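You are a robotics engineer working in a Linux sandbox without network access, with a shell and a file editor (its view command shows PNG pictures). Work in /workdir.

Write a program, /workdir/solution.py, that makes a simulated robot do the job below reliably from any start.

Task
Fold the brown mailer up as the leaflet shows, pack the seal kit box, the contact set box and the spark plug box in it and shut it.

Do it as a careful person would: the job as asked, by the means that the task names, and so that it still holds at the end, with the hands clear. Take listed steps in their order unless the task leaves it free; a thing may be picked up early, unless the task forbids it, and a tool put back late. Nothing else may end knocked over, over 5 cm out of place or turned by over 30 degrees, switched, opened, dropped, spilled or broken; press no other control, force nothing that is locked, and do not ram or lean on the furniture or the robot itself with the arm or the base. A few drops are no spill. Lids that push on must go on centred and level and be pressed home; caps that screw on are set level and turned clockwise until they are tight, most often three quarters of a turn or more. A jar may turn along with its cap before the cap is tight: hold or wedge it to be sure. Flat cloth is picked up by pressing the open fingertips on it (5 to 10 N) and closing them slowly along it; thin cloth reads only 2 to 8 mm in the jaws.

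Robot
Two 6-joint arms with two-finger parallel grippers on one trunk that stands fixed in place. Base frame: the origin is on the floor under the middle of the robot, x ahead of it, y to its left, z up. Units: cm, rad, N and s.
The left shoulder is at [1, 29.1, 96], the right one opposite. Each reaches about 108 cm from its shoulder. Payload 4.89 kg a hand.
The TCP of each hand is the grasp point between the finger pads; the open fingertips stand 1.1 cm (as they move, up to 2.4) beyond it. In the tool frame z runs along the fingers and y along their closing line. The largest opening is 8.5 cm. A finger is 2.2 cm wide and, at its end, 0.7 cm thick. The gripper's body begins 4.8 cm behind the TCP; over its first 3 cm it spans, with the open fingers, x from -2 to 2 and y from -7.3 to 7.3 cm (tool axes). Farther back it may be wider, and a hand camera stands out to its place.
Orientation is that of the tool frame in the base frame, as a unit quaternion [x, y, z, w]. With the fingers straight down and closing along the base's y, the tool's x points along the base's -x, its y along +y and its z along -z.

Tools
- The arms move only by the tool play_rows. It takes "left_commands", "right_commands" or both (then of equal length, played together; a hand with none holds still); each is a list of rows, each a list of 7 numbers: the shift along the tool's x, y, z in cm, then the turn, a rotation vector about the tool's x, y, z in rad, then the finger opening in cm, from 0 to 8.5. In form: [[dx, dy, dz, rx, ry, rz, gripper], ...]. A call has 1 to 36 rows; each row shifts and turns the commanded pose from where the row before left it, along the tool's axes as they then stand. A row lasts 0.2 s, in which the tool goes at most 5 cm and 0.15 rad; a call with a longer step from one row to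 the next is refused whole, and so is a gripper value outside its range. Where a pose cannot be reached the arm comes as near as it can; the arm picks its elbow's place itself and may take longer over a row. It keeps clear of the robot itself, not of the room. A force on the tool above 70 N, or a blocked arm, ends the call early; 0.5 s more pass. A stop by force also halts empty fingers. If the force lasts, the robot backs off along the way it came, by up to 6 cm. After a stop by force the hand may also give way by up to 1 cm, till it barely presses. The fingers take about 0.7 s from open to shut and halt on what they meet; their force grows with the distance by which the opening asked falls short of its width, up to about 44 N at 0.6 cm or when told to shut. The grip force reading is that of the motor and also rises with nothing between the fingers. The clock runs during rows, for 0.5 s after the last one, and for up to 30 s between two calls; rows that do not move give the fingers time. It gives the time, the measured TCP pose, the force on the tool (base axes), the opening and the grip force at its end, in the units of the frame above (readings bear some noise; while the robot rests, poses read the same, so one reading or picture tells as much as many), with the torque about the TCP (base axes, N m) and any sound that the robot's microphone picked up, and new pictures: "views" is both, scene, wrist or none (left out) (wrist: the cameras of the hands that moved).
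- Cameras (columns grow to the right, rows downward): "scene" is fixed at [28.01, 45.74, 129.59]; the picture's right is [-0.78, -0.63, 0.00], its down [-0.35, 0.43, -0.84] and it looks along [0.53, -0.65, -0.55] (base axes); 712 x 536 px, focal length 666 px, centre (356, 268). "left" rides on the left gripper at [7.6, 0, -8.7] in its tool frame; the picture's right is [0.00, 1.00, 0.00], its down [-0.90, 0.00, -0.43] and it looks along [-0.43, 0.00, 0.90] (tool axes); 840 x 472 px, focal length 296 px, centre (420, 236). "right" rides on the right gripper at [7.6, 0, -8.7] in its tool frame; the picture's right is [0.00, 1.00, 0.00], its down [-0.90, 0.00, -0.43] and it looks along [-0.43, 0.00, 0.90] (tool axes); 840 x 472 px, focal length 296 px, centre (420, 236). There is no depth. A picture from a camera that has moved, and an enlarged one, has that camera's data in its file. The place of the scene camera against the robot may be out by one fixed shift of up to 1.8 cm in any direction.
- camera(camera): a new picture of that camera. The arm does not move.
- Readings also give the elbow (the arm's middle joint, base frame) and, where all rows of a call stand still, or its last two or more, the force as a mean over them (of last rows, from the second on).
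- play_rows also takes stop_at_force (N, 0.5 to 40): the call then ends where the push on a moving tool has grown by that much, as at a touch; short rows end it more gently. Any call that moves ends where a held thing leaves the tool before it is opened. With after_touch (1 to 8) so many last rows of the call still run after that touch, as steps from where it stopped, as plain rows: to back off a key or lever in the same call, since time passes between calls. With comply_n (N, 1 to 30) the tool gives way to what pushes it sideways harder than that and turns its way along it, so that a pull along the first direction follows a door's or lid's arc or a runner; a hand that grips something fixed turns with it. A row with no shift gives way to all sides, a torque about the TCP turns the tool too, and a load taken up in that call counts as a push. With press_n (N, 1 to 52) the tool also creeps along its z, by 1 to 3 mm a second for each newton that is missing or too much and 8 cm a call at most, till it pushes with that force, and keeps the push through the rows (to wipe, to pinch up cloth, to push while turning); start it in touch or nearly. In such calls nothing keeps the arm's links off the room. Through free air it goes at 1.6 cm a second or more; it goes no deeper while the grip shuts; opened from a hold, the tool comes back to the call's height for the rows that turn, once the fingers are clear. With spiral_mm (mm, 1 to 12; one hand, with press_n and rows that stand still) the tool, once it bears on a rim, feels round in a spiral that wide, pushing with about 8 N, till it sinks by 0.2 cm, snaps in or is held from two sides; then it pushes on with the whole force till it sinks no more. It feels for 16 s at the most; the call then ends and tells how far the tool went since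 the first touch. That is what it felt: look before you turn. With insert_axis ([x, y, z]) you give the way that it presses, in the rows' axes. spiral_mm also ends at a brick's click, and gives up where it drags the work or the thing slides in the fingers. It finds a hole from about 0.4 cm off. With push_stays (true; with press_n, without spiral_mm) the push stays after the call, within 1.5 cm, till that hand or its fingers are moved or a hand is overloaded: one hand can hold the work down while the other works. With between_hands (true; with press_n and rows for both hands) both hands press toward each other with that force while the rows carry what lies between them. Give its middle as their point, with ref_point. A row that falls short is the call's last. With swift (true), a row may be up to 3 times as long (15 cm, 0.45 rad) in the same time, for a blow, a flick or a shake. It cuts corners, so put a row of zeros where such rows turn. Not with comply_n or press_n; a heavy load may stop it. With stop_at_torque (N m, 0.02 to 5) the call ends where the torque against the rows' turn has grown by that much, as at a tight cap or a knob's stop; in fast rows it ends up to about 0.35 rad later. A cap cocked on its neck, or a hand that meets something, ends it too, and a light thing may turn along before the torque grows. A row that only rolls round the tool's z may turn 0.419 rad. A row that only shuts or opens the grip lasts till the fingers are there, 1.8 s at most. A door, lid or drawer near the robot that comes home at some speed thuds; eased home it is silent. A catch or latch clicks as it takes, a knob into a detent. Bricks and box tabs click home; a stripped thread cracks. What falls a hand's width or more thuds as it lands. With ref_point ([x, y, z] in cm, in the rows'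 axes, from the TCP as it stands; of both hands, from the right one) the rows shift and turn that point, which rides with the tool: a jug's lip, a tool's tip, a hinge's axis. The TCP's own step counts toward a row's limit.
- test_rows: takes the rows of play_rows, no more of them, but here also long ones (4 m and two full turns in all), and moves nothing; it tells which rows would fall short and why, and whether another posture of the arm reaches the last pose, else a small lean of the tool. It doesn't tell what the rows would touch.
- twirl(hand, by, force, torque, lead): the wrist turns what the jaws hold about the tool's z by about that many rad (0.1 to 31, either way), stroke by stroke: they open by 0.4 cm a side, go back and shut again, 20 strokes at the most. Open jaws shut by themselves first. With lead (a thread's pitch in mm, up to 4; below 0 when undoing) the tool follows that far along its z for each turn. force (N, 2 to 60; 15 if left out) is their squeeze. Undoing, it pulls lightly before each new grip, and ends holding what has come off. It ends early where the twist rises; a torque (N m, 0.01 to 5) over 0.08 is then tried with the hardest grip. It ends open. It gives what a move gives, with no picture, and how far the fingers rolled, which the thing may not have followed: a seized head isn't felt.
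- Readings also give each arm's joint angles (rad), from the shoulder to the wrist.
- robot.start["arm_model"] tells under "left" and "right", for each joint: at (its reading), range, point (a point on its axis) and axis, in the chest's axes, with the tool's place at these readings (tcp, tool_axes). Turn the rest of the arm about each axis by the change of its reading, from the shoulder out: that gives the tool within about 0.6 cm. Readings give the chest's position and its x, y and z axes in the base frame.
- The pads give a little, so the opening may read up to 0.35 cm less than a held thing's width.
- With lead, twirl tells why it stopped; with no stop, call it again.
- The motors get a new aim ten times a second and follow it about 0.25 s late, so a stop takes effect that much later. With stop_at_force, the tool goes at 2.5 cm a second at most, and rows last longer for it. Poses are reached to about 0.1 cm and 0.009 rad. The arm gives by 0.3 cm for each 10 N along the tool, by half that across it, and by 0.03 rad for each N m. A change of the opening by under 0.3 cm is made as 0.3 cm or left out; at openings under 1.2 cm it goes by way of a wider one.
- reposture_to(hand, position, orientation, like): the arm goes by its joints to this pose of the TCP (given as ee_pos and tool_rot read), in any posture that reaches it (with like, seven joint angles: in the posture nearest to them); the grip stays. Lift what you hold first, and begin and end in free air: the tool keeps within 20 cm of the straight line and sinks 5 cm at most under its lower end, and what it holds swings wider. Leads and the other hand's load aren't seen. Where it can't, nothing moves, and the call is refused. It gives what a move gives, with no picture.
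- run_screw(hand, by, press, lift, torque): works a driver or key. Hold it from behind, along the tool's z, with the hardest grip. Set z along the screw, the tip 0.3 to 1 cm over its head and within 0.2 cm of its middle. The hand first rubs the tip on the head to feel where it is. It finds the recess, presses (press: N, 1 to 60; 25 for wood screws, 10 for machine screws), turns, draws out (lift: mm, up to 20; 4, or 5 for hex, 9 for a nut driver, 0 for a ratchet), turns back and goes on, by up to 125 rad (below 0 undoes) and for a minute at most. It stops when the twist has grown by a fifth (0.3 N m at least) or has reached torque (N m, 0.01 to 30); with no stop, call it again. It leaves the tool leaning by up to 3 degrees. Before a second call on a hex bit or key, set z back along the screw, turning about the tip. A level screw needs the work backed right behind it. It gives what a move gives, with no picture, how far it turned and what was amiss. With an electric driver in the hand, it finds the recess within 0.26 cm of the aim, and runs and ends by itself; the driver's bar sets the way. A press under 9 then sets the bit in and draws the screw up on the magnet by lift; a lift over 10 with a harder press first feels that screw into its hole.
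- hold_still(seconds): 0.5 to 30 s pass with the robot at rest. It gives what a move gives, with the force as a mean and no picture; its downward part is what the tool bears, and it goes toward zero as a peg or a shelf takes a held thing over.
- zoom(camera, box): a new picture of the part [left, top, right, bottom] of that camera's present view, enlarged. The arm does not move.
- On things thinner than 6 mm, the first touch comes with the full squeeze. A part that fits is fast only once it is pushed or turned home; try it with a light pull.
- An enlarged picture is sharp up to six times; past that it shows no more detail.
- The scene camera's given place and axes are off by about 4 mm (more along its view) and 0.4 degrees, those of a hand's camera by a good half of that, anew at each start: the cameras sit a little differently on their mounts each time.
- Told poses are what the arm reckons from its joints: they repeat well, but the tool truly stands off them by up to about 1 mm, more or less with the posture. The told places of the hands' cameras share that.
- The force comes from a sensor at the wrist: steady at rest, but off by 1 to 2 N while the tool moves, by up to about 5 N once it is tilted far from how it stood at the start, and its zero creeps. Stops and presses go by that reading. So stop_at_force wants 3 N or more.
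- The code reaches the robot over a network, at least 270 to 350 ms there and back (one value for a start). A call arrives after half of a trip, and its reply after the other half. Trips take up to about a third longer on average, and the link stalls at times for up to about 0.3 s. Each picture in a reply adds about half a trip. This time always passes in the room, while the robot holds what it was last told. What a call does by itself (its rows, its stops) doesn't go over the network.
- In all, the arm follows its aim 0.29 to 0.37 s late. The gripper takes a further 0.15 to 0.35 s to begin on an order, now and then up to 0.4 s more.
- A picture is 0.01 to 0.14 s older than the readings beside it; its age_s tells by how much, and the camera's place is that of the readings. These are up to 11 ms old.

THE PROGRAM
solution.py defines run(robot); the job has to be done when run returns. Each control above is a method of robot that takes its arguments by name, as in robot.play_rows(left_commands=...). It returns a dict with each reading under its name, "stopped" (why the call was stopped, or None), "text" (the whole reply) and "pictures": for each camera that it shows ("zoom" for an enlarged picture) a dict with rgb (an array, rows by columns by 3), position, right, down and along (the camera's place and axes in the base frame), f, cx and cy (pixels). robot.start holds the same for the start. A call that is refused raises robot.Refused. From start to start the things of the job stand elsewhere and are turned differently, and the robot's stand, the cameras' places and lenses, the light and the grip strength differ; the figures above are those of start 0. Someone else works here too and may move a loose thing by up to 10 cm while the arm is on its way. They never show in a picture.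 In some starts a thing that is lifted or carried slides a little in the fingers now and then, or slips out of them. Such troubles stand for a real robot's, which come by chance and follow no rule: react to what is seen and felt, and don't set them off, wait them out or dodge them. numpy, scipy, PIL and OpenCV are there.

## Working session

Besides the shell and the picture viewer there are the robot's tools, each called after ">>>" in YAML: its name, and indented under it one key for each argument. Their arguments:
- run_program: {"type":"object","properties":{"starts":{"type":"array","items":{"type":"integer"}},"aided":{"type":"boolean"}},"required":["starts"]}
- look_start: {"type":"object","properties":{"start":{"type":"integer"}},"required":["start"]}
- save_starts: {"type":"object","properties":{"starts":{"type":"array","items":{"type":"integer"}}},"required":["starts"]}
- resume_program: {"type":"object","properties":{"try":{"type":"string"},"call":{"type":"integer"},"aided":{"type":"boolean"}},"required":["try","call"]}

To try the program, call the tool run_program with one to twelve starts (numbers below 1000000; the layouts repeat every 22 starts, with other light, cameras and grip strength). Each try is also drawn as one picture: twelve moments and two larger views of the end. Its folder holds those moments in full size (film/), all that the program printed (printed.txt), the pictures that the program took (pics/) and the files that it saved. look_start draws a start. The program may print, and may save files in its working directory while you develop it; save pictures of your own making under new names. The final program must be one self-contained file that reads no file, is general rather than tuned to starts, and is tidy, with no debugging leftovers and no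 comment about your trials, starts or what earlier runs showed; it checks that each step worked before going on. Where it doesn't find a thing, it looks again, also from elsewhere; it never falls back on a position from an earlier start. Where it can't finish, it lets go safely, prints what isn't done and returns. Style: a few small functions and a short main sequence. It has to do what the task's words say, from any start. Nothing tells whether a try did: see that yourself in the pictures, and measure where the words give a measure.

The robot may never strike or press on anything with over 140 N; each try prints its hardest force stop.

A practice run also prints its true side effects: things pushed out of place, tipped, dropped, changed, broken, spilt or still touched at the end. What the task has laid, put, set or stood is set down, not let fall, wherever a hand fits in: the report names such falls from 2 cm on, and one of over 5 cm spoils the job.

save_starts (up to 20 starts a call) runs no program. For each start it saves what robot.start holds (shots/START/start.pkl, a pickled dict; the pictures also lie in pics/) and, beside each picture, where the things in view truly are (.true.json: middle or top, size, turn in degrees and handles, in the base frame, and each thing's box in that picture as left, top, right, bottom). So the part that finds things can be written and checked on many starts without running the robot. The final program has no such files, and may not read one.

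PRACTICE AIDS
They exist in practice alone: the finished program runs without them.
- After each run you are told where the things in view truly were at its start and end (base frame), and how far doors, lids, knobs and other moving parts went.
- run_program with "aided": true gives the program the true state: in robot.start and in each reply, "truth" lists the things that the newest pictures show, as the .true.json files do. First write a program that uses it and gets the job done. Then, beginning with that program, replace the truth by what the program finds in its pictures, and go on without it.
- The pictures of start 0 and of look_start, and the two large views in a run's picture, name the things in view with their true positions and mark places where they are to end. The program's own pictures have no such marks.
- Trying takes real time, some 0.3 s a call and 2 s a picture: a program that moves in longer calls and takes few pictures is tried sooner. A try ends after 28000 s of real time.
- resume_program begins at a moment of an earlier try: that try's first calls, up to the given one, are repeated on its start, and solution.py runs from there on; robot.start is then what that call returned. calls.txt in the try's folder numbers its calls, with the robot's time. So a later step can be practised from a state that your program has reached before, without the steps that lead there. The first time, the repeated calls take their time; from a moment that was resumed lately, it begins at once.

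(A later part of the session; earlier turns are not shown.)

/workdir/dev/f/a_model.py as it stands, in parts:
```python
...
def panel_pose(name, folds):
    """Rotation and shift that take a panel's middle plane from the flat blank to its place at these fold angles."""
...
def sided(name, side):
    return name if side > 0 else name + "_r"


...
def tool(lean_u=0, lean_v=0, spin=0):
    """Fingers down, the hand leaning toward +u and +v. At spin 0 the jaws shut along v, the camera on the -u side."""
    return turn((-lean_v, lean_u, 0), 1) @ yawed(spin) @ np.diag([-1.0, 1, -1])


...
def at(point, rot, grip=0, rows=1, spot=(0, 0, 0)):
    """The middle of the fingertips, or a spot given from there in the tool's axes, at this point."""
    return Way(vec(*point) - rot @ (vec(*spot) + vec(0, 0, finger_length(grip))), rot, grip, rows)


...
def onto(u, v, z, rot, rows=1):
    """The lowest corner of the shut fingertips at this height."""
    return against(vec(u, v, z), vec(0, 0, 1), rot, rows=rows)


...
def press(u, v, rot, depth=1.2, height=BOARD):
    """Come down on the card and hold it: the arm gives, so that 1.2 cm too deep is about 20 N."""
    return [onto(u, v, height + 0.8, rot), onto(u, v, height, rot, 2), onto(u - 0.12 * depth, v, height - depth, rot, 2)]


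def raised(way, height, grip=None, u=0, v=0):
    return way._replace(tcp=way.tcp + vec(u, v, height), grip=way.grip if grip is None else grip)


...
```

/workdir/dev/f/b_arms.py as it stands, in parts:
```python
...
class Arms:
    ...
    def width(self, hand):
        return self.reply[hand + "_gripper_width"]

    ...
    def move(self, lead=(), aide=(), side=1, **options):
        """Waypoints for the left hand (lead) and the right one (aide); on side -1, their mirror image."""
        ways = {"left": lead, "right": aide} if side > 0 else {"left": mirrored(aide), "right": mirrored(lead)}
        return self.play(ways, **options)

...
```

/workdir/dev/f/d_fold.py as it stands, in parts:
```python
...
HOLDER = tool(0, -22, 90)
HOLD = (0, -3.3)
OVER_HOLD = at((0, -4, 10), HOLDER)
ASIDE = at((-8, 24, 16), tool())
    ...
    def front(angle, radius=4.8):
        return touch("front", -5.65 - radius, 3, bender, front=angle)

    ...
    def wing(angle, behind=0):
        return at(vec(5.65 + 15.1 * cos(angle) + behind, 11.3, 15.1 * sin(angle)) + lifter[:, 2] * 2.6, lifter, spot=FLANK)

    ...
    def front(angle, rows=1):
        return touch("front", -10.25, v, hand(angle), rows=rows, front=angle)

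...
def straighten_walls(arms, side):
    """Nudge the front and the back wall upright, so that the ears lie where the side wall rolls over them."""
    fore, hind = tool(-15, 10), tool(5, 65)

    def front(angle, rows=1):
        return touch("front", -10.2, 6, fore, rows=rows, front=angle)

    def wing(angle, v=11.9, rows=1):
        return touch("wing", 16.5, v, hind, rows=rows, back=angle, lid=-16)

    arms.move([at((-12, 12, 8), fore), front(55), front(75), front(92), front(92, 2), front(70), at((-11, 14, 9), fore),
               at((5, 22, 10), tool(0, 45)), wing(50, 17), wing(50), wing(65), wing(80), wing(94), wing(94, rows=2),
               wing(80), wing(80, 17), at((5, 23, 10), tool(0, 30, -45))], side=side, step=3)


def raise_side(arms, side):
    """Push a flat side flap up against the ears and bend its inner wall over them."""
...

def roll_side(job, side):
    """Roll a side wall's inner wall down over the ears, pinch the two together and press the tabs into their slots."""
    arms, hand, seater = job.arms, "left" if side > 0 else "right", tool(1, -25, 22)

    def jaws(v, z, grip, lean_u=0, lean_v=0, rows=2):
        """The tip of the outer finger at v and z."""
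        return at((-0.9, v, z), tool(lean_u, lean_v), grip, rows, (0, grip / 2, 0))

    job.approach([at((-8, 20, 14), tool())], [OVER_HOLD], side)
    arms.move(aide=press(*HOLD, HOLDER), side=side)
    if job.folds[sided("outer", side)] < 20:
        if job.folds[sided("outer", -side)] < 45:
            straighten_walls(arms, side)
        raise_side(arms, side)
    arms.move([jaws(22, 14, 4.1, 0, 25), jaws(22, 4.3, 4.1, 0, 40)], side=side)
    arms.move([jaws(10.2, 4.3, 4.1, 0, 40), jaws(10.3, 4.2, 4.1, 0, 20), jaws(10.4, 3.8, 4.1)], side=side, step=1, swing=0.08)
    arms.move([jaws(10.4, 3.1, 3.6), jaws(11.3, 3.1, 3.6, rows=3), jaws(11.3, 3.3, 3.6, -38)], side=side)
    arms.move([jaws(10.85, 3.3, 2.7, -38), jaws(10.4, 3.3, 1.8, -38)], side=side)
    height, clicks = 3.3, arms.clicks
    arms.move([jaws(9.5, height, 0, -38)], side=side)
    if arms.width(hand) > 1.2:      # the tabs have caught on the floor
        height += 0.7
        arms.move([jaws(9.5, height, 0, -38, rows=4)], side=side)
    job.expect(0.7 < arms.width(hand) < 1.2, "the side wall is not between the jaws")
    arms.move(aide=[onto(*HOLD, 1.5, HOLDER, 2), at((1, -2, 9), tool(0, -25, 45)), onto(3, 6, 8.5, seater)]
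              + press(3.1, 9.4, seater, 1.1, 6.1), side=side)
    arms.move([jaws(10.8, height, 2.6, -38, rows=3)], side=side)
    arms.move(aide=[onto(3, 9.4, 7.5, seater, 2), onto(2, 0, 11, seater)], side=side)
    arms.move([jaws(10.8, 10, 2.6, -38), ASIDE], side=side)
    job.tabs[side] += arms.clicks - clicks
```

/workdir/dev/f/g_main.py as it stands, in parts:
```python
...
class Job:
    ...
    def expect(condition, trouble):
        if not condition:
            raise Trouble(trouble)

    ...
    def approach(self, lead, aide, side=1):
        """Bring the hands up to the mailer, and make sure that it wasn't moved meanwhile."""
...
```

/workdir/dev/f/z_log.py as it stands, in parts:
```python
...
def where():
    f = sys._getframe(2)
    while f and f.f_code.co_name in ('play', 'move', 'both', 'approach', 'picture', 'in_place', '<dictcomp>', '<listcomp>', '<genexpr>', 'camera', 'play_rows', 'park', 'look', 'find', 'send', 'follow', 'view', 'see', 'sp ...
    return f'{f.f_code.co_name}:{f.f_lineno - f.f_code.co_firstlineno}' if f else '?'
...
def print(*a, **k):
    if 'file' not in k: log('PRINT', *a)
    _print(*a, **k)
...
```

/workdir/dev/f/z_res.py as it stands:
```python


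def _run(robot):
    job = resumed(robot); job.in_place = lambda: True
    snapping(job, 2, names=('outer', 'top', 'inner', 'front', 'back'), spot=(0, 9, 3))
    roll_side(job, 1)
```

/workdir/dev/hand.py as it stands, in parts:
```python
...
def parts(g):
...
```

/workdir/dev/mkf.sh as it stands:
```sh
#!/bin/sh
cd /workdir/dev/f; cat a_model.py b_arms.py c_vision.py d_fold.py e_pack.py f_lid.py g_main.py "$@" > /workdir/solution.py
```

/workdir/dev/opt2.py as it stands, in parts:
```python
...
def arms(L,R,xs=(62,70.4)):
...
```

```bash
cd /workdir/dev; python3 - <<'E'
p='f/d_fold.py'; s=open(p).read()
old=s[s.index("    height, clicks = 3.3, arms.clicks"):s.index("    job.tabs[side] +=")]
new='''    height, clicks = 3.3, arms.clicks
    arms.move([jaws(9.95, height, 0.9, -38)], side=side)
    if arms.width(hand) > 1.25:      # the tabs have caught on the floor
        height += 0.7
        arms.move([jaws(9.95, height, 0.9, -38, rows=4)], side=side)
    job.expect(0.7 < arms.width(hand) < 1.25, "the side wall is not between the jaws")
    arms.move(aide=[onto(*HOLD, 1.5, HOLDER, 2), at((1, -2, 9), tool(0, -25, 45)), onto(3, 6, 8.5, seater)]
              + press(3.1, 9.4, seater, 1.1, 6.1), side=side)
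    arms.move(aide=press(3.1, 9.4, seater, 1.6, 6.1)[-1:], side=side)
    arms.move([jaws(10.8, height, 2.6, -38, rows=3)], side=side)
    arms.move(aide=[onto(3, 9.4, 7.5, seater, 2), onto(2, 0, 11, seater)], side=side)
    arms.move([jaws(10.8, 10, 2.6, -38), ASIDE._replace(grip=2.6)], side=side)
'''
s=s.replace(old,new); open(p,'w').write(s)
E
./mkf.sh z_log.py z_state.py z_res.py
```

```text
(no output)
```

>>> resume_program:
  try: "036_start14"
  call: 130
  aided: true

```text
start 14: the program ran to its end; ended at 382 s after 43 calls; force stops 0; side effects: none; picture: runs/037_start14/film.png
truly, at the start (base frame, cm): brown mailer middle [78.4, 17.2, 74.1], turned -82.0 degrees; seal kit box middle [92.6, -4.1, 74.9], turned 26.0 degrees; brown mailer inside top [78.8, 17.3, 74.3], turned -82.0 degrees; contact set box middle [92.5, -22.9, 74.9], turned -151.0 degrees; spark plug box middle [87.9, 35.5, 75.1], turned 152.0 degrees; brown mailer left inner wall middle [75.6, 36.2, 74.1], turned to 0.0 degrees (shut 90.0, open 0.0); brown mailer left wall top middle [76.1, 33.0, 74.1], turned to 0.0 degrees (shut 90.0, open 0.0); brown mailer left front ear middle [68.3, 27.9, 74.1], turned to -0.0 degrees (shut 90.0, open 0.0); brown mailer left outer wall middle [76.5, 29.8, 74.1], turned to -0.0 degrees (shut 90.0, open 0.0); brown mailer left back ear middle [85.0, 30.3, 74.1], turned to 0.0 degrees (shut 90.0, open 0.0); brown mailer right front ear middle [71.8, 4.1, 74.1], turned to -0.0 degrees (shut 90.0, open 0.0); brown mailer front wall middle [70.0, 16.0, 74.1], turned to 0.0 degrees (shut 90.0, open 0.0); brown mailer right inner wall middle [81.2, -1.7, 74.1], turned to 0.0 degrees (shut 90.0, open 0.0); brown mailer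 right wall top middle [80.7, 1.4, 74.1], turned to 0.0 degrees (shut 90.0, open 0.0); brown mailer left lid wing middle [93.7, 30.4, 74.1], turned to 0.0 degrees (shut 90.0, open 0.0); brown mailer right outer wall middle [80.2, 4.6, 74.1], turned to -0.0 degrees (shut 90.0, open 0.0)
truly, at the end (base frame, cm): brown mailer middle [66.0, 4.4, 74.2], turned -87.0 degrees; seal kit box middle [81.6, -25.0, 74.9], turned 0.0 degrees; brown mailer inside top [66.4, 4.4, 74.3], turned -87.0 degrees; contact set box middle [92.5, -22.9, 74.9], turned -151.0 degrees; spark plug box middle [88.6, 45.6, 75.1], turned -180.0 degrees; brown mailer lid middle [73.5, 4.7, 85.2], turned to -14.9 degrees (shut 90.0, open 0.0); brown mailer tuck flap middle [75.8, 4.8, 92.9], turned to 0.0 degrees (shut 90.0, open 0.0); brown mailer back wall middle [71.8, 4.6, 77.1], turned to 87.8 degrees (shut 90.0, open 0.0); brown mailer right lid wing middle [74.0, -6.1, 85.3], turned to -1.4 degrees (shut 90.0, open 0.0); brown mailer front wall middle [60.2, 4.1, 77.0], turned to 87.9 degrees (shut 90.0, open 0.0); brown mailer left wall top middle [65.6, 13.9, 79.9], turned to 95.0 degrees (shut 90.0, open 0.0); brown mailer right back ear middle [69.7, -5.2, 77.0], turned to 84.4 degrees (shut 90.0, open 0.0); brown mailer left lid wing middle [73.0, 15.5, 85.3], turned to 1.0 degrees (shut 90.0, open 0.0); brown mailer right front ear middle [63.2, -5.2, 77.0], turned to 91.9 degrees (shut 90.0, open 0.0); brown mailer left inner wall middle [65.6, 13.5, 77.0], turned to 85.5 degrees (shut 90.0, open 0.0); brown mailer left back ear middle [68.8, 14.0, 77.0], turned to 89.5 degrees (shut 90.0, open 0.0)
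truly, parts that move: brown mailer left inner wall turns from 90 (shut) to 0 (open) degrees: 0 at the start, 0 to 111.3 on the way, 85.5 at the end; brown mailer left wall top turns from 90 (shut) to 0 (open) degrees: 0 at the start, 0 to 95 on the way, 95 at the end; brown mailer left front ear turns from 90 (shut) to 0 (open) degrees: -0 at the start, -72 to 172 on the way, 89.5 at the end; brown mailer left outer wall turns from 90 (shut) to 0 (open) degrees: -0 at the start, -0 to 90.8 on the way, 89.6 at the end; brown mailer left back ear turns from 90 (shut) to 0 (open) degrees: 0 at the start, -70.7 to 172 on the way, 89.5 at the end; brown mailer right front ear turns from 90 (shut) to 0 (open) degrees: -0 at the start, -73.3 to 171.9 on the way, 91.9 at the end; brown mailer front wall turns from 90 (shut) to 0 (open) degrees: 0 at the start, -0.2 to 159.6 on the way, 87.9 at the end; brown mailer right inner wall turns from 90 (shut) to 0 (open) degrees: 0 at the start, 0 to 0 on the way, 0 at the end
```

```bash
cut -c1-150 /workdir/runs/037_start14/log.txt
```

```text
1 roll_side:8 t307 L [-8.0,20.0,14.1] F[0,0,0] R [-0.1,-3.9,10.1] F[-1,0,-1] 
2 roll_side:9 t309 L F[0,0,1] R [-0.0,-3.2,0.7] F[-3,-2,23] 
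3 straighten_walls:10 t317 L [10.0,14.3,9.8] F[-1,2,0] R F[-3,-1,23] 
4 straighten_walls:10 t320 L [5.0,22.9,10.1] F[0,1,0] R F[-2,-2,23] 
   3 [65.9,4.0,2.0] inner=0 front=85 back=80
6 lift_edge:8 t324 L [-0.1,24.0,0.1] F[-1,0,3] R F[-2,-2,23] 
   4 [65.9,4.0,2.0] inner=0 top=0 front=85 back=80 outer=0
8 lift_edge:9 t327 L [-0.1,22.8,0.1] F[0,9,2] R F[-2,-2,23] 
   5 [65.9,4.0,2.0] inner=0 top=0 front=85 back=80 outer=0
10 lift_edge:10 t331 L [-0.1,21.1,4.2] F[0,7,4] R F[-2,-2,23] 
   6 [65.9,4.0,2.0] inner=32 top=15 front=85 back=80 outer=-0
12 lift_edge:11 t334 L [-0.1,23.9,0.2] F[0,0,1] R F[-2,-2,23] 
   7 [65.9,4.0,2.0] inner=12 top=0 front=85 back=80 outer=0
14 lift_edge:12 t338 L [-0.1,21.0,1.1] F[0,2,0] R F[-2,-2,23] 
   8 [65.9,4.0,2.0] inner=17 top=4 front=85 back=80 outer=5
16 raise_side:12 t341 L [-0.1,16.0,5.8] F[-1,3,-1] R F[-2,-1,22] 
   9 [65.9,4.0,2.0] inner=19 top=6 front=85 back=80 outer=44
18 raise_side:13 t346 L [-0.2,7.3,6.9] F[0,2,3] R F[-2,-1,23] 
   10 [65.9,4.0,2.0] inner=31 top=51 front=85 back=80 outer=91
20 raise_side:16 t348 L [-0.1,8.9,14.2] F[0,0,0] R F[-2,-1,22] 
   11 [65.9,4.0,2.0] inner=14 top=23 front=85 back=80
22 roll_side:14 t351 L [-1.0,20.4,5.8] F[-1,1,1] g4.08/0 R F[-2,-1,22] 
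   12 [65.9,4.0,2.0] inner=14 top=23 front=85 back=80 outer=48
24 roll_side:15 t358 L [-1.0,8.2,4.2] F[1,1,5] g4.48/4 R F[-2,-1,22] 
   13 [65.9,4.0,2.0] inner=51 top=75 front=85 back=81 outer=87
26 roll_side:16 t360 L [-1.0,8.7,3.8] F[-1,-2,3] g3.88/2 R F[-2,-1,4] stopped in row 5 (left hand): the held thing left the tool; the commanded pose i
27 roll_side:16 t362 L [-1.0,9.5,3.3] F[-1,-1,1] g3.60/1 R [0.0,-3.2,0.7] F[-5,-1,26] 
   14 [65.9,4.0,2.0] inner=92 top=69 front=85 back=81 outer=89
29 roll_side:17 t365 L [-0.9,9.5,3.2] F[-1,-3,-1] g1.84/2 R F[-5,-1,26] 
   15 [65.9,4.0,2.0] inner=106 top=68 front=85 back=82 outer=90
31 roll_side:19 t367 L [-1.0,9.4,3.2] F[0,-5,-1] g0.96/3 R F[-4,-1,26] 
   16 [65.9,4.0,2.0] inner=111 top=69 front=85 back=82 outer=90
33 roll_side:24 t372 L F[0,3,0] g0.96/2 R [3.1,9.4,6.3] F[-3,-1,15] 
   17 [65.9,4.3,2.0] inner=108 top=72 front=85 back=83 outer=90
35 roll_side:26 t374 L F[0,3,0] g0.96/2 R [3.1,9.4,6.1] F[-4,-4,23]  heard: click, click
   18 [66.0,4.3,2.0] inner=100 top=80 front=87 back=83 outer=90
37 roll_side:27 t376 L [-1.0,9.6,3.3] F[-1,2,1] g2.64/0 R F[-3,-3,20] 
   19 [66.0,4.4,3.0] inner=86 top=95 front=88 back=88 outer=90
39 roll_side:28 t379 L F[-1,2,1] g2.64/0 R [2.0,-0.0,11.3] F[-1,1,-1] 
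   20 [66.0,4.4,3.0] inner=86 top=95 front=88 back=88 outer=90
41 roll_side:29 t382 L [-8.0,24.1,16.0] F[0,0,0] g2.64/0 R F[-1,1,-1] 
   21 [66.0,4.4,3.0] inner=86 top=95 front=88 back=88
```

View /workdir/runs/037_start14/snaps.png

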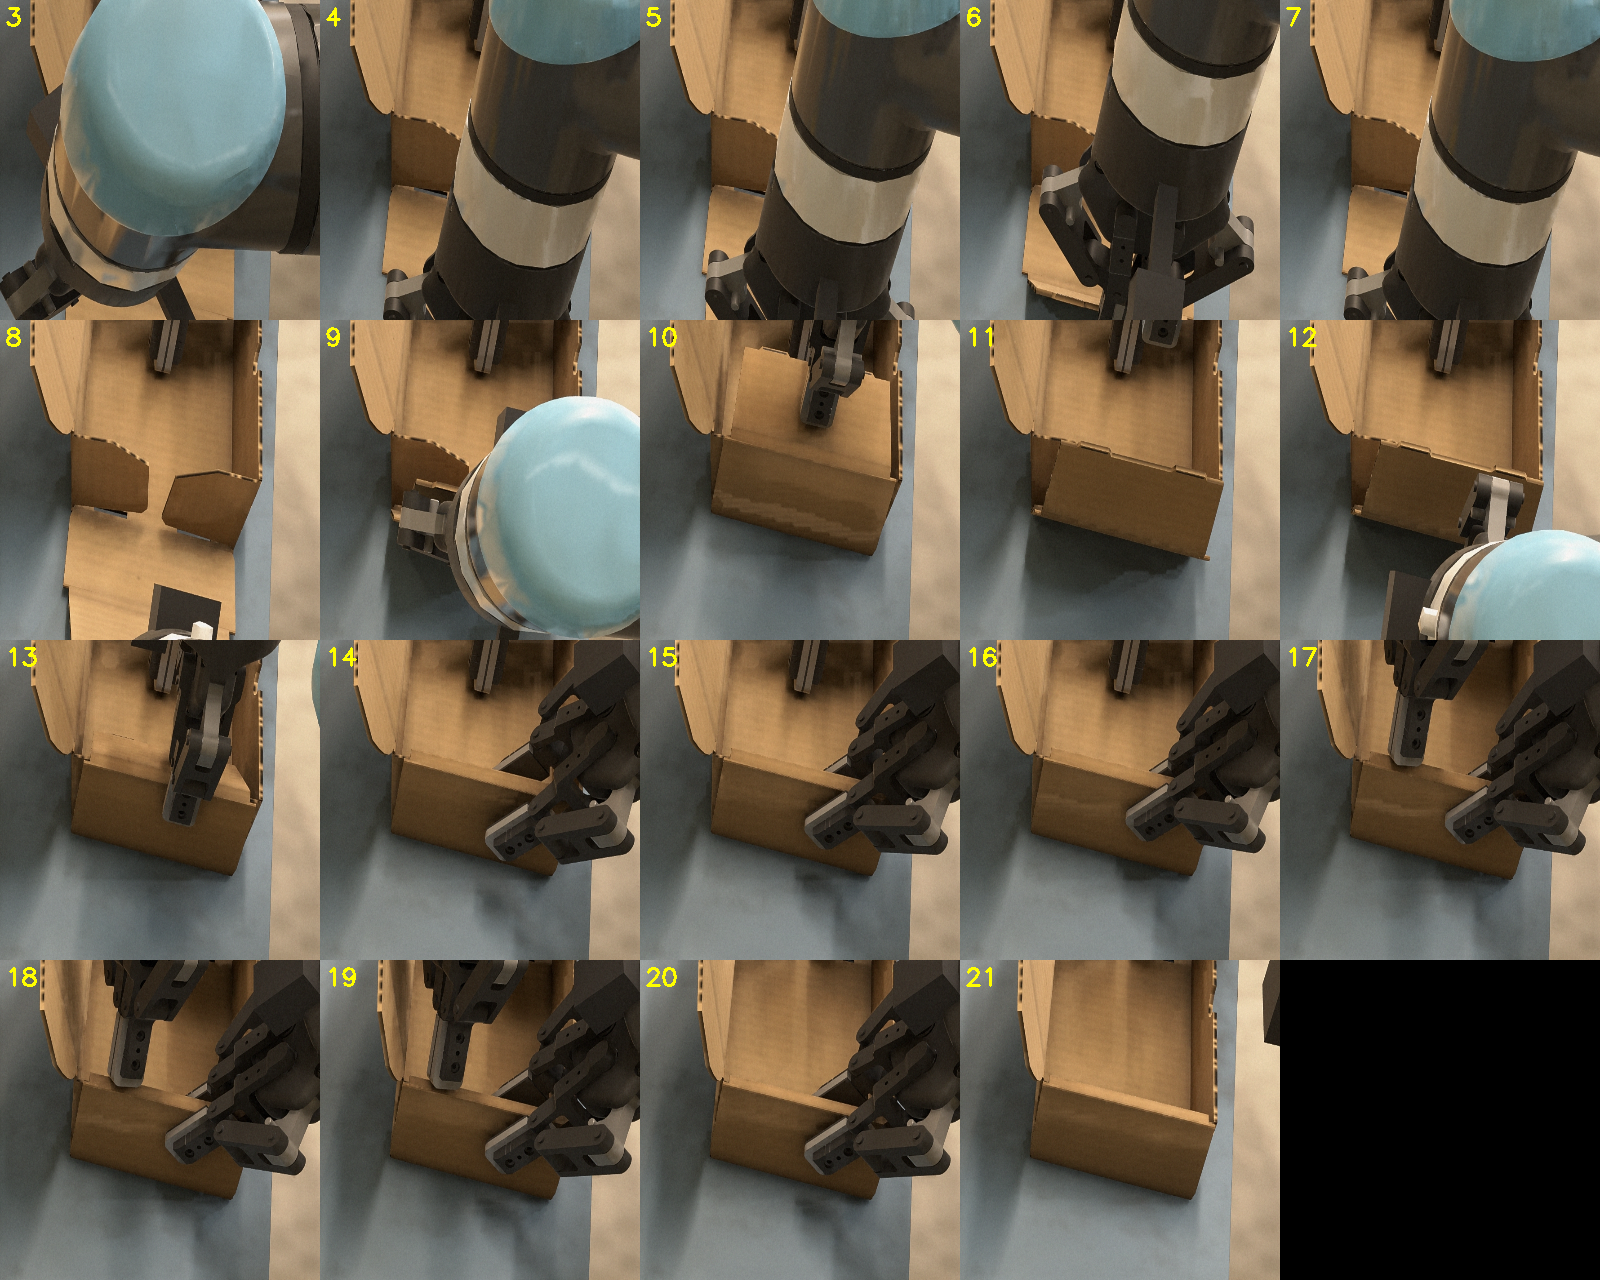

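```bash
cd /workdir/dev; python3 - <<'E'
p='f/d_fold.py'; s=open(p).read()
old=s[s.index("def roll_side"):]
new='''def roll_side(job, side):
    """Roll a side wall's inner wall down over the ears, pinch the two together and press the tabs into their slots.

    The pinch is a light one, so that the inner wall can still slide down under the other hand.
    """
    arms, hand, seater = job.arms, "left" if side > 0 else "right", tool(1, -25, 22)
    height, clicks = 3.3, arms.clicks

    def jaws(v, z, grip, lean_u=0, lean_v=0, rows=2):
        """The tip of the outer finger at v and z."""
        return at((-0.9, v, z), tool(lean_u, lean_v), grip, rows, (0, grip / 2, 0))

    job.approach([at((-8, 20, 14), tool())], [OVER_HOLD], side)
    arms.move(aide=press(*HOLD, HOLDER), side=side)
    if job.folds[sided("outer", side)] < 20:
        if job.folds[sided("outer", -side)] < 45:
            straighten_walls(arms, side)
        raise_side(arms, side)
    arms.move([jaws(22, 14, 4.1, 0, 25), jaws(22, 4.3, 4.1, 0, 40)], side=side)
    arms.move([jaws(10.2, 4.3, 4.1, 0, 40), jaws(10.3, 4.2, 4.1, 0, 20), jaws(10.4, 3.8, 4.1)], side=side, step=1, swing=0.08)
    arms.move([jaws(10.4, 3.1, 3.6), jaws(11.3, 3.1, 3.6, rows=3), jaws(11.3, 3.3, 3.6, -38)], side=side)
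    arms.move([jaws(10.85, 3.3, 2.7, -38), jaws(10.4, 3.3, 1.8, -38)], side=side)
    arms.move([jaws(9.95, height, 0.9, -38)], side=side)
    if arms.width(hand) > 1.25:      # the tabs have caught on the floor
        height += 0.7
        arms.move([jaws(9.95, height, 0.9, -38, rows=4)], side=side)
    job.expect(0.7 < arms.width(hand) < 1.25, "the side wall is not between the jaws")
    arms.move(aide=[onto(*HOLD, 1.5, HOLDER, 2), at((1, -2, 9), tool(0, -25, 45)), onto(3, 6, 8.5, seater)]
              + press(3.1, 9.4, seater, 1.7, 6.1), side=side)
    for depth, grip in ((2.1, 0.9), (2.4, 0)):
        if arms.clicks < clicks + 2:
            arms.move([jaws(9.5 + grip / 2, height, grip, -38)], press(3.1, 9.4, seater, depth, 6.1)[-1:], side)
    release = jaws(10.8, height, 2.6, -38, rows=3)
    arms.move([release], side=side)
    arms.move([raised(release, 6.5, u=-5)], side=side, step=2)
    arms.move([ASIDE], [onto(3, 9.4, 7.5, seater, 2), onto(2, 0, 11, seater)], side)
    job.tabs[side] += arms.clicks - clicks


'''
s=s.replace(old,new)
s=s.replace("front(75), front(92), front(92, 2)","front(75), front(94), front(94, 2)").replace("wing(80), wing(94), wing(94, rows=2),","wing(80), wing(99), wing(99, rows=2),")
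open(p,'w').write(s)
E
./mkf.sh z_log.py z_truth.py; timeout 500 python3 fk2.py 5,16 2>&1 | grep -v LIM; ./mkf.sh z_log.py
```

```text
== start 5
  - move the contact set box out of the way
95 roll_side:27 (16) hands:-0.6@15
96 roll_side:31 (2) hands:-1.0@1
97 roll_side:31 (2) hands:-1.2@1
98 roll_side:33 (3) hands:-1.2@0
99 roll_side:34 (5) hands:-1.4@0
117 roll_side:27 (16) hands:-0.6@15
118 roll_side:31 (2) hands:-1.0@1
119 roll_side:31 (2) hands:-1.2@1
120 roll_side:33 (3) hands:-1.2@0
121 roll_side:34 (5) hands:-1.4@0
  - pack the boxes
  - pack the boxes
The mailer is folded, packed and shut.
t 516 calls 190 far 101 [70.4  4.   0. ] 
== start 16
  - move the seal kit box out of the way
  - move the spark plug box out of the way
106 roll_side:27 (16) hands:-0.6@15
107 roll_side:31 (2) hands:-1.0@1
108 roll_side:31 (2) hands:-1.2@1
109 roll_side:33 (3) hands:-1.2@0
110 roll_side:34 (5) hands:-1.4@0
128 roll_side:27 (16) hands:-0.6@15
129 roll_side:31 (2) hands:-1.0@1
130 roll_side:31 (2) hands:-1.2@1
131 roll_side:33 (3) hands:-1.2@0
132 roll_side:34 (5) hands:-1.4@0
  - pack the boxes
  - pack the boxes
The mailer is folded, packed and shut.
t 534 calls 201 far 92 [62.  2.  0.] 
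```

```bash
cd /workdir/dev; cat hand.py | head -40; cat > /tmp/c.py <<'E'
import sys; sys.path.insert(0,'/workdir/dev')
exec(open('/workdir/dev/f/a_model.py').read())
from hand import parts
from scipy.spatial import cKDTree
def jaws(v, z, grip, lean_u=0, lean_v=0, rows=2): return at((-0.9, v, z), tool(lean_u, lean_v), grip, rows, (0, grip / 2, 0))
def gap(a,b):
    out=[]
    for n,X in parts(a.grip).items():
        T=cKDTree(X@a.rot.T+a.tcp)
        for m,Y in parts(b.grip).items(): out.append((round(T.query(Y@b.rot.T+b.tcp)[0].min(),1),n,m))
    return min(out)
def lid(b):
    X=np.concatenate(list(parts(0).values()))@b.rot.T+b.tcp+(0,0,1.5)
    r,s=panel_pose('lid',dict(back=88,lid=-16)); Z=(X-s)@r; m=(Z[:,0]>11.4)&(Z[:,0]<27.6)&(np.abs(Z[:,1])<np.where(Z[:,0]<22,13.6,8.3))
    return round(Z[m,2].min(),1) if m.any() else None
for u,seater in ((3.1,tool(1,-25,22)),(3.4,tool(1,-25,22)),(3.4,tool(3,-25,22)),(3.4,tool(4,-25,22)),(3.4,tool(4,-20,22)),(3.4,tool(4,-20,10)),(3.4,tool(4,-20,0)),(3.4,tool(4,-15,10))):
    print(u,np.degrees(Rotation.from_matrix(seater@tool().T).as_rotvec()).round(),'lid',lid(press(u,9.4,seater,1.7,6.1)[-1]),[gap(j,press(u,9.4,seater,d,6.1)[-1]) for j,d in ((jaws(9.95,4,.9,-38),1.7),(jaws(9.5,4,0,-38),2.4),(jaws(10.8,4,2.6,-38),2.4))])
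E
python3 /tmp/c.py
```

```text
import numpy as np
A=np.array
def boxpts(x,y,z,s=.5):
    g=[np.linspace(a,b,max(2,int(np.ceil(abs(b-a)/s))+1)) for a,b in (x,y,z)]
    P=np.stack(np.meshgrid(*g,indexing='ij'),-1)
    m=np.ones(P.shape[:3],bool); m[1:-1,1:-1,1:-1]=False
    return P[m]
def cyl(r,z,s=.8):
    a=np.linspace(0,2*np.pi,int(2*np.pi*r/s),endpoint=False)
    return A([(r*np.cos(t),r*np.sin(t),k) for t in a for k in np.linspace(*z,int(abs(z[1]-z[0])/s)+2)])
def tiplen(g): return np.interp(g,[0,2,4.5,6.5,8.5],[2.36,2.39,2.16,1.75,1.08])
_c={}
def parts(g):
    g=round(g*4)/4
    if g in _c: return _c[g]
    t=tiplen(g); h=g/2; f=g/8.5
    both=lambda P: np.r_[P,P*[1,-1,1]]
    def slab(st,s=.5):
        out=[]
        for a,b in zip(st,st[1:]):
            for k in np.linspace(0,1,int(abs(a[0]-b[0])/s)+2):
                z,y0,y1,x=A(a)+(A(b)-A(a))*k; out.append(boxpts((-x,x),(y0,y1),(z,z)))
        return both(np.concatenate(out))
    d={'tip':slab([(t,h,h+.42,1.07),(t-.4,h,h+.7,1.07),(t-1.5,h,h+.9,1.07)]),
       'pad':slab([(t-1.5,h,h+.9,1.07),(t-3.75,h,h+1.4,1.07)]),
       'link':slab([(t-3.75,h,h+1.5,1.35),(t-4.3,h,h+2.2,1.9),(t-5.0,h*.9,h+3.1,1.9),(t-5.8,h*.8,h+3.5-.5*f,1.9),(-6.5+.6*f,0,6.3+f,1.9),(-8,0,6.3+.7*f,1.9)]),
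       'body':np.r_[boxpts((-3.1,3.1),(-4.2,4.2),(-7,-9)),cyl(4.1,(-9,-19))],
       'wrist':cyl(4.6,(-19,-29)),
       'cam':np.r_[boxpts((7.2,10.4),(-1.4,1.4),(-8.2,-11.6)),boxpts((4,8),(-.7,.7),(-10.3,-11.7))],
       'box':boxpts((-5.4,-3.5),(-2,2),(-9,-12.5))}
    _c[g]=d; return d
3.1 [25. -4. 22.] lid 0.4 [(np.float64(0.2), 'link', 'cam'), (np.float64(0.1), 'link', 'cam'), (np.float64(0.2), 'link', 'cam')]
3.4 [25. -4. 22.] lid 0.1 [(np.float64(0.3), 'link', 'cam'), (np.float64(0.2), 'link', 'cam'), (np.float64(0.2), 'link', 'cam')]
3.4 [25. -2. 22.] lid -0.3 [(np.float64(0.6), 'link', 'cam'), (np.float64(0.4), 'link', 'cam'), (np.float64(0.3), 'link', 'cam')]
3.4 [25. -1. 22.] lid -0.5 [(np.float64(0.7), 'link', 'cam'), (np.float64(0.5), 'link', 'cam'), (np.float64(0.3), 'link', 'cam')]
3.4 [21.  0. 22.] lid -0.4 [(np.float64(0.9), 'link', 'cam'), (np.float64(0.3), 'link', 'cam'), (np.float64(0.2), 'link', 'cam')]
3.4 [20.  2. 10.] lid -0.5 [(np.float64(0.3), 'body', 'cam'), (np.float64(0.1), 'body', 'cam'), (np.float64(0.1), 'body', 'cam')]
3.4 [20.  4.  0.] lid -0.3 [(np.float64(0.2), 'body', 'cam'), (np.float64(0.1), 'body', 'cam'), (np.float64(0.1), 'body', 'cam')]
3.4 [15.  3. 10.] lid -0.4 [(np.float64(0.2), 'body', 'cam'), (np.float64(0.1), 'body', 'cam'), (np.float64(0.1), 'body', 'cam')]
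```

```bash
cd /workdir/dev; python3 - <<'E'
s=open('/tmp/c.py').read()
s=s[:s.index('for u,seater')]+'''
res=[]
import itertools
for u,lu,lv,sp,lean in itertools.product((2.7,3.1),(-2,1,3),(-25,-32),(22,30,38),(-38,-43)):
    se=tool(lu,lv,sp)
    res.append((min(gap(j,press(u,9.4,se,d,6.1)[-1])[0] for j,d in ((jaws(9.95,4,.9,lean),2.1),(jaws(10.8,4,2.6,lean),2.1))),lid(press(u,9.4,se,1.7,6.1)[-1]),u,lu,lv,sp,lean))
for r in sorted(res,key=lambda r:-min(r[0]-.6,r[1]))[:14]: print(np.round(r,1))
'''
exec(s)
E
```

```text
[  1.3   0.7   2.7  -2.  -32.   30.  -43. ]
[  1.1   0.7   2.7  -2.  -32.   30.  -38. ]
[  1.3   0.5   2.7  -2.  -25.   38.  -43. ]
[  1.1   0.5   2.7   1.  -25.   30.  -43. ]
[  1.    0.5   2.7  -2.  -25.   38.  -38. ]
[  0.9   0.6   2.7   1.  -32.   22.  -43. ]
[  1.1   0.3   3.1  -2.  -32.   30.  -38. ]
[  1.4   0.3   3.1  -2.  -32.   30.  -43. ]
[  1.    0.3   3.1   1.  -32.   22.  -43. ]
[  0.8   0.6   3.1  -2.  -25.   30.  -43. ]
[  1.1   0.2   2.7  -2.  -32.   38.  -38. ]
[  1.3   0.2   2.7  -2.  -32.   38.  -43. ]
[  1.3   0.2   2.7   1.  -32.   30.  -38. ]
[  1.3   0.2   2.7   1.  -32.   30.  -43. ]
```

```bash
cd /workdir/dev; sed -i 's/tool(1, -25, 22)/tool(-1, -27, 31)/; s/press(3.1, 9.4, seater/press(2.8, 9.4, seater/g; s/onto(3, 9.4, 7.5, seater/onto(2.8, 9.4, 7.5, seater/; s/onto(3, 6, 8.5, seater/onto(2.8, 6, 8.5, seater/' f/d_fold.py; grep -n seater f/d_fold.py; ./mkf.sh z_log.py
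```

```text
164:    arms, hand, seater = job.arms, "left" if side > 0 else "right", tool(-1, -27, 31)
186:    arms.move(aide=[onto(*HOLD, 1.5, HOLDER, 2), at((1, -2, 9), tool(0, -25, 45)), onto(2.8, 6, 8.5, seater)]
187:              + press(2.8, 9.4, seater, 1.7, 6.1), side=side)
190:            arms.move([jaws(9.5 + grip / 2, height, grip, -38)], press(2.8, 9.4, seater, depth, 6.1)[-1:], side)
194:    arms.move([ASIDE], [onto(2.8, 9.4, 7.5, seater, 2), onto(2, 0, 11, seater)], side)
```

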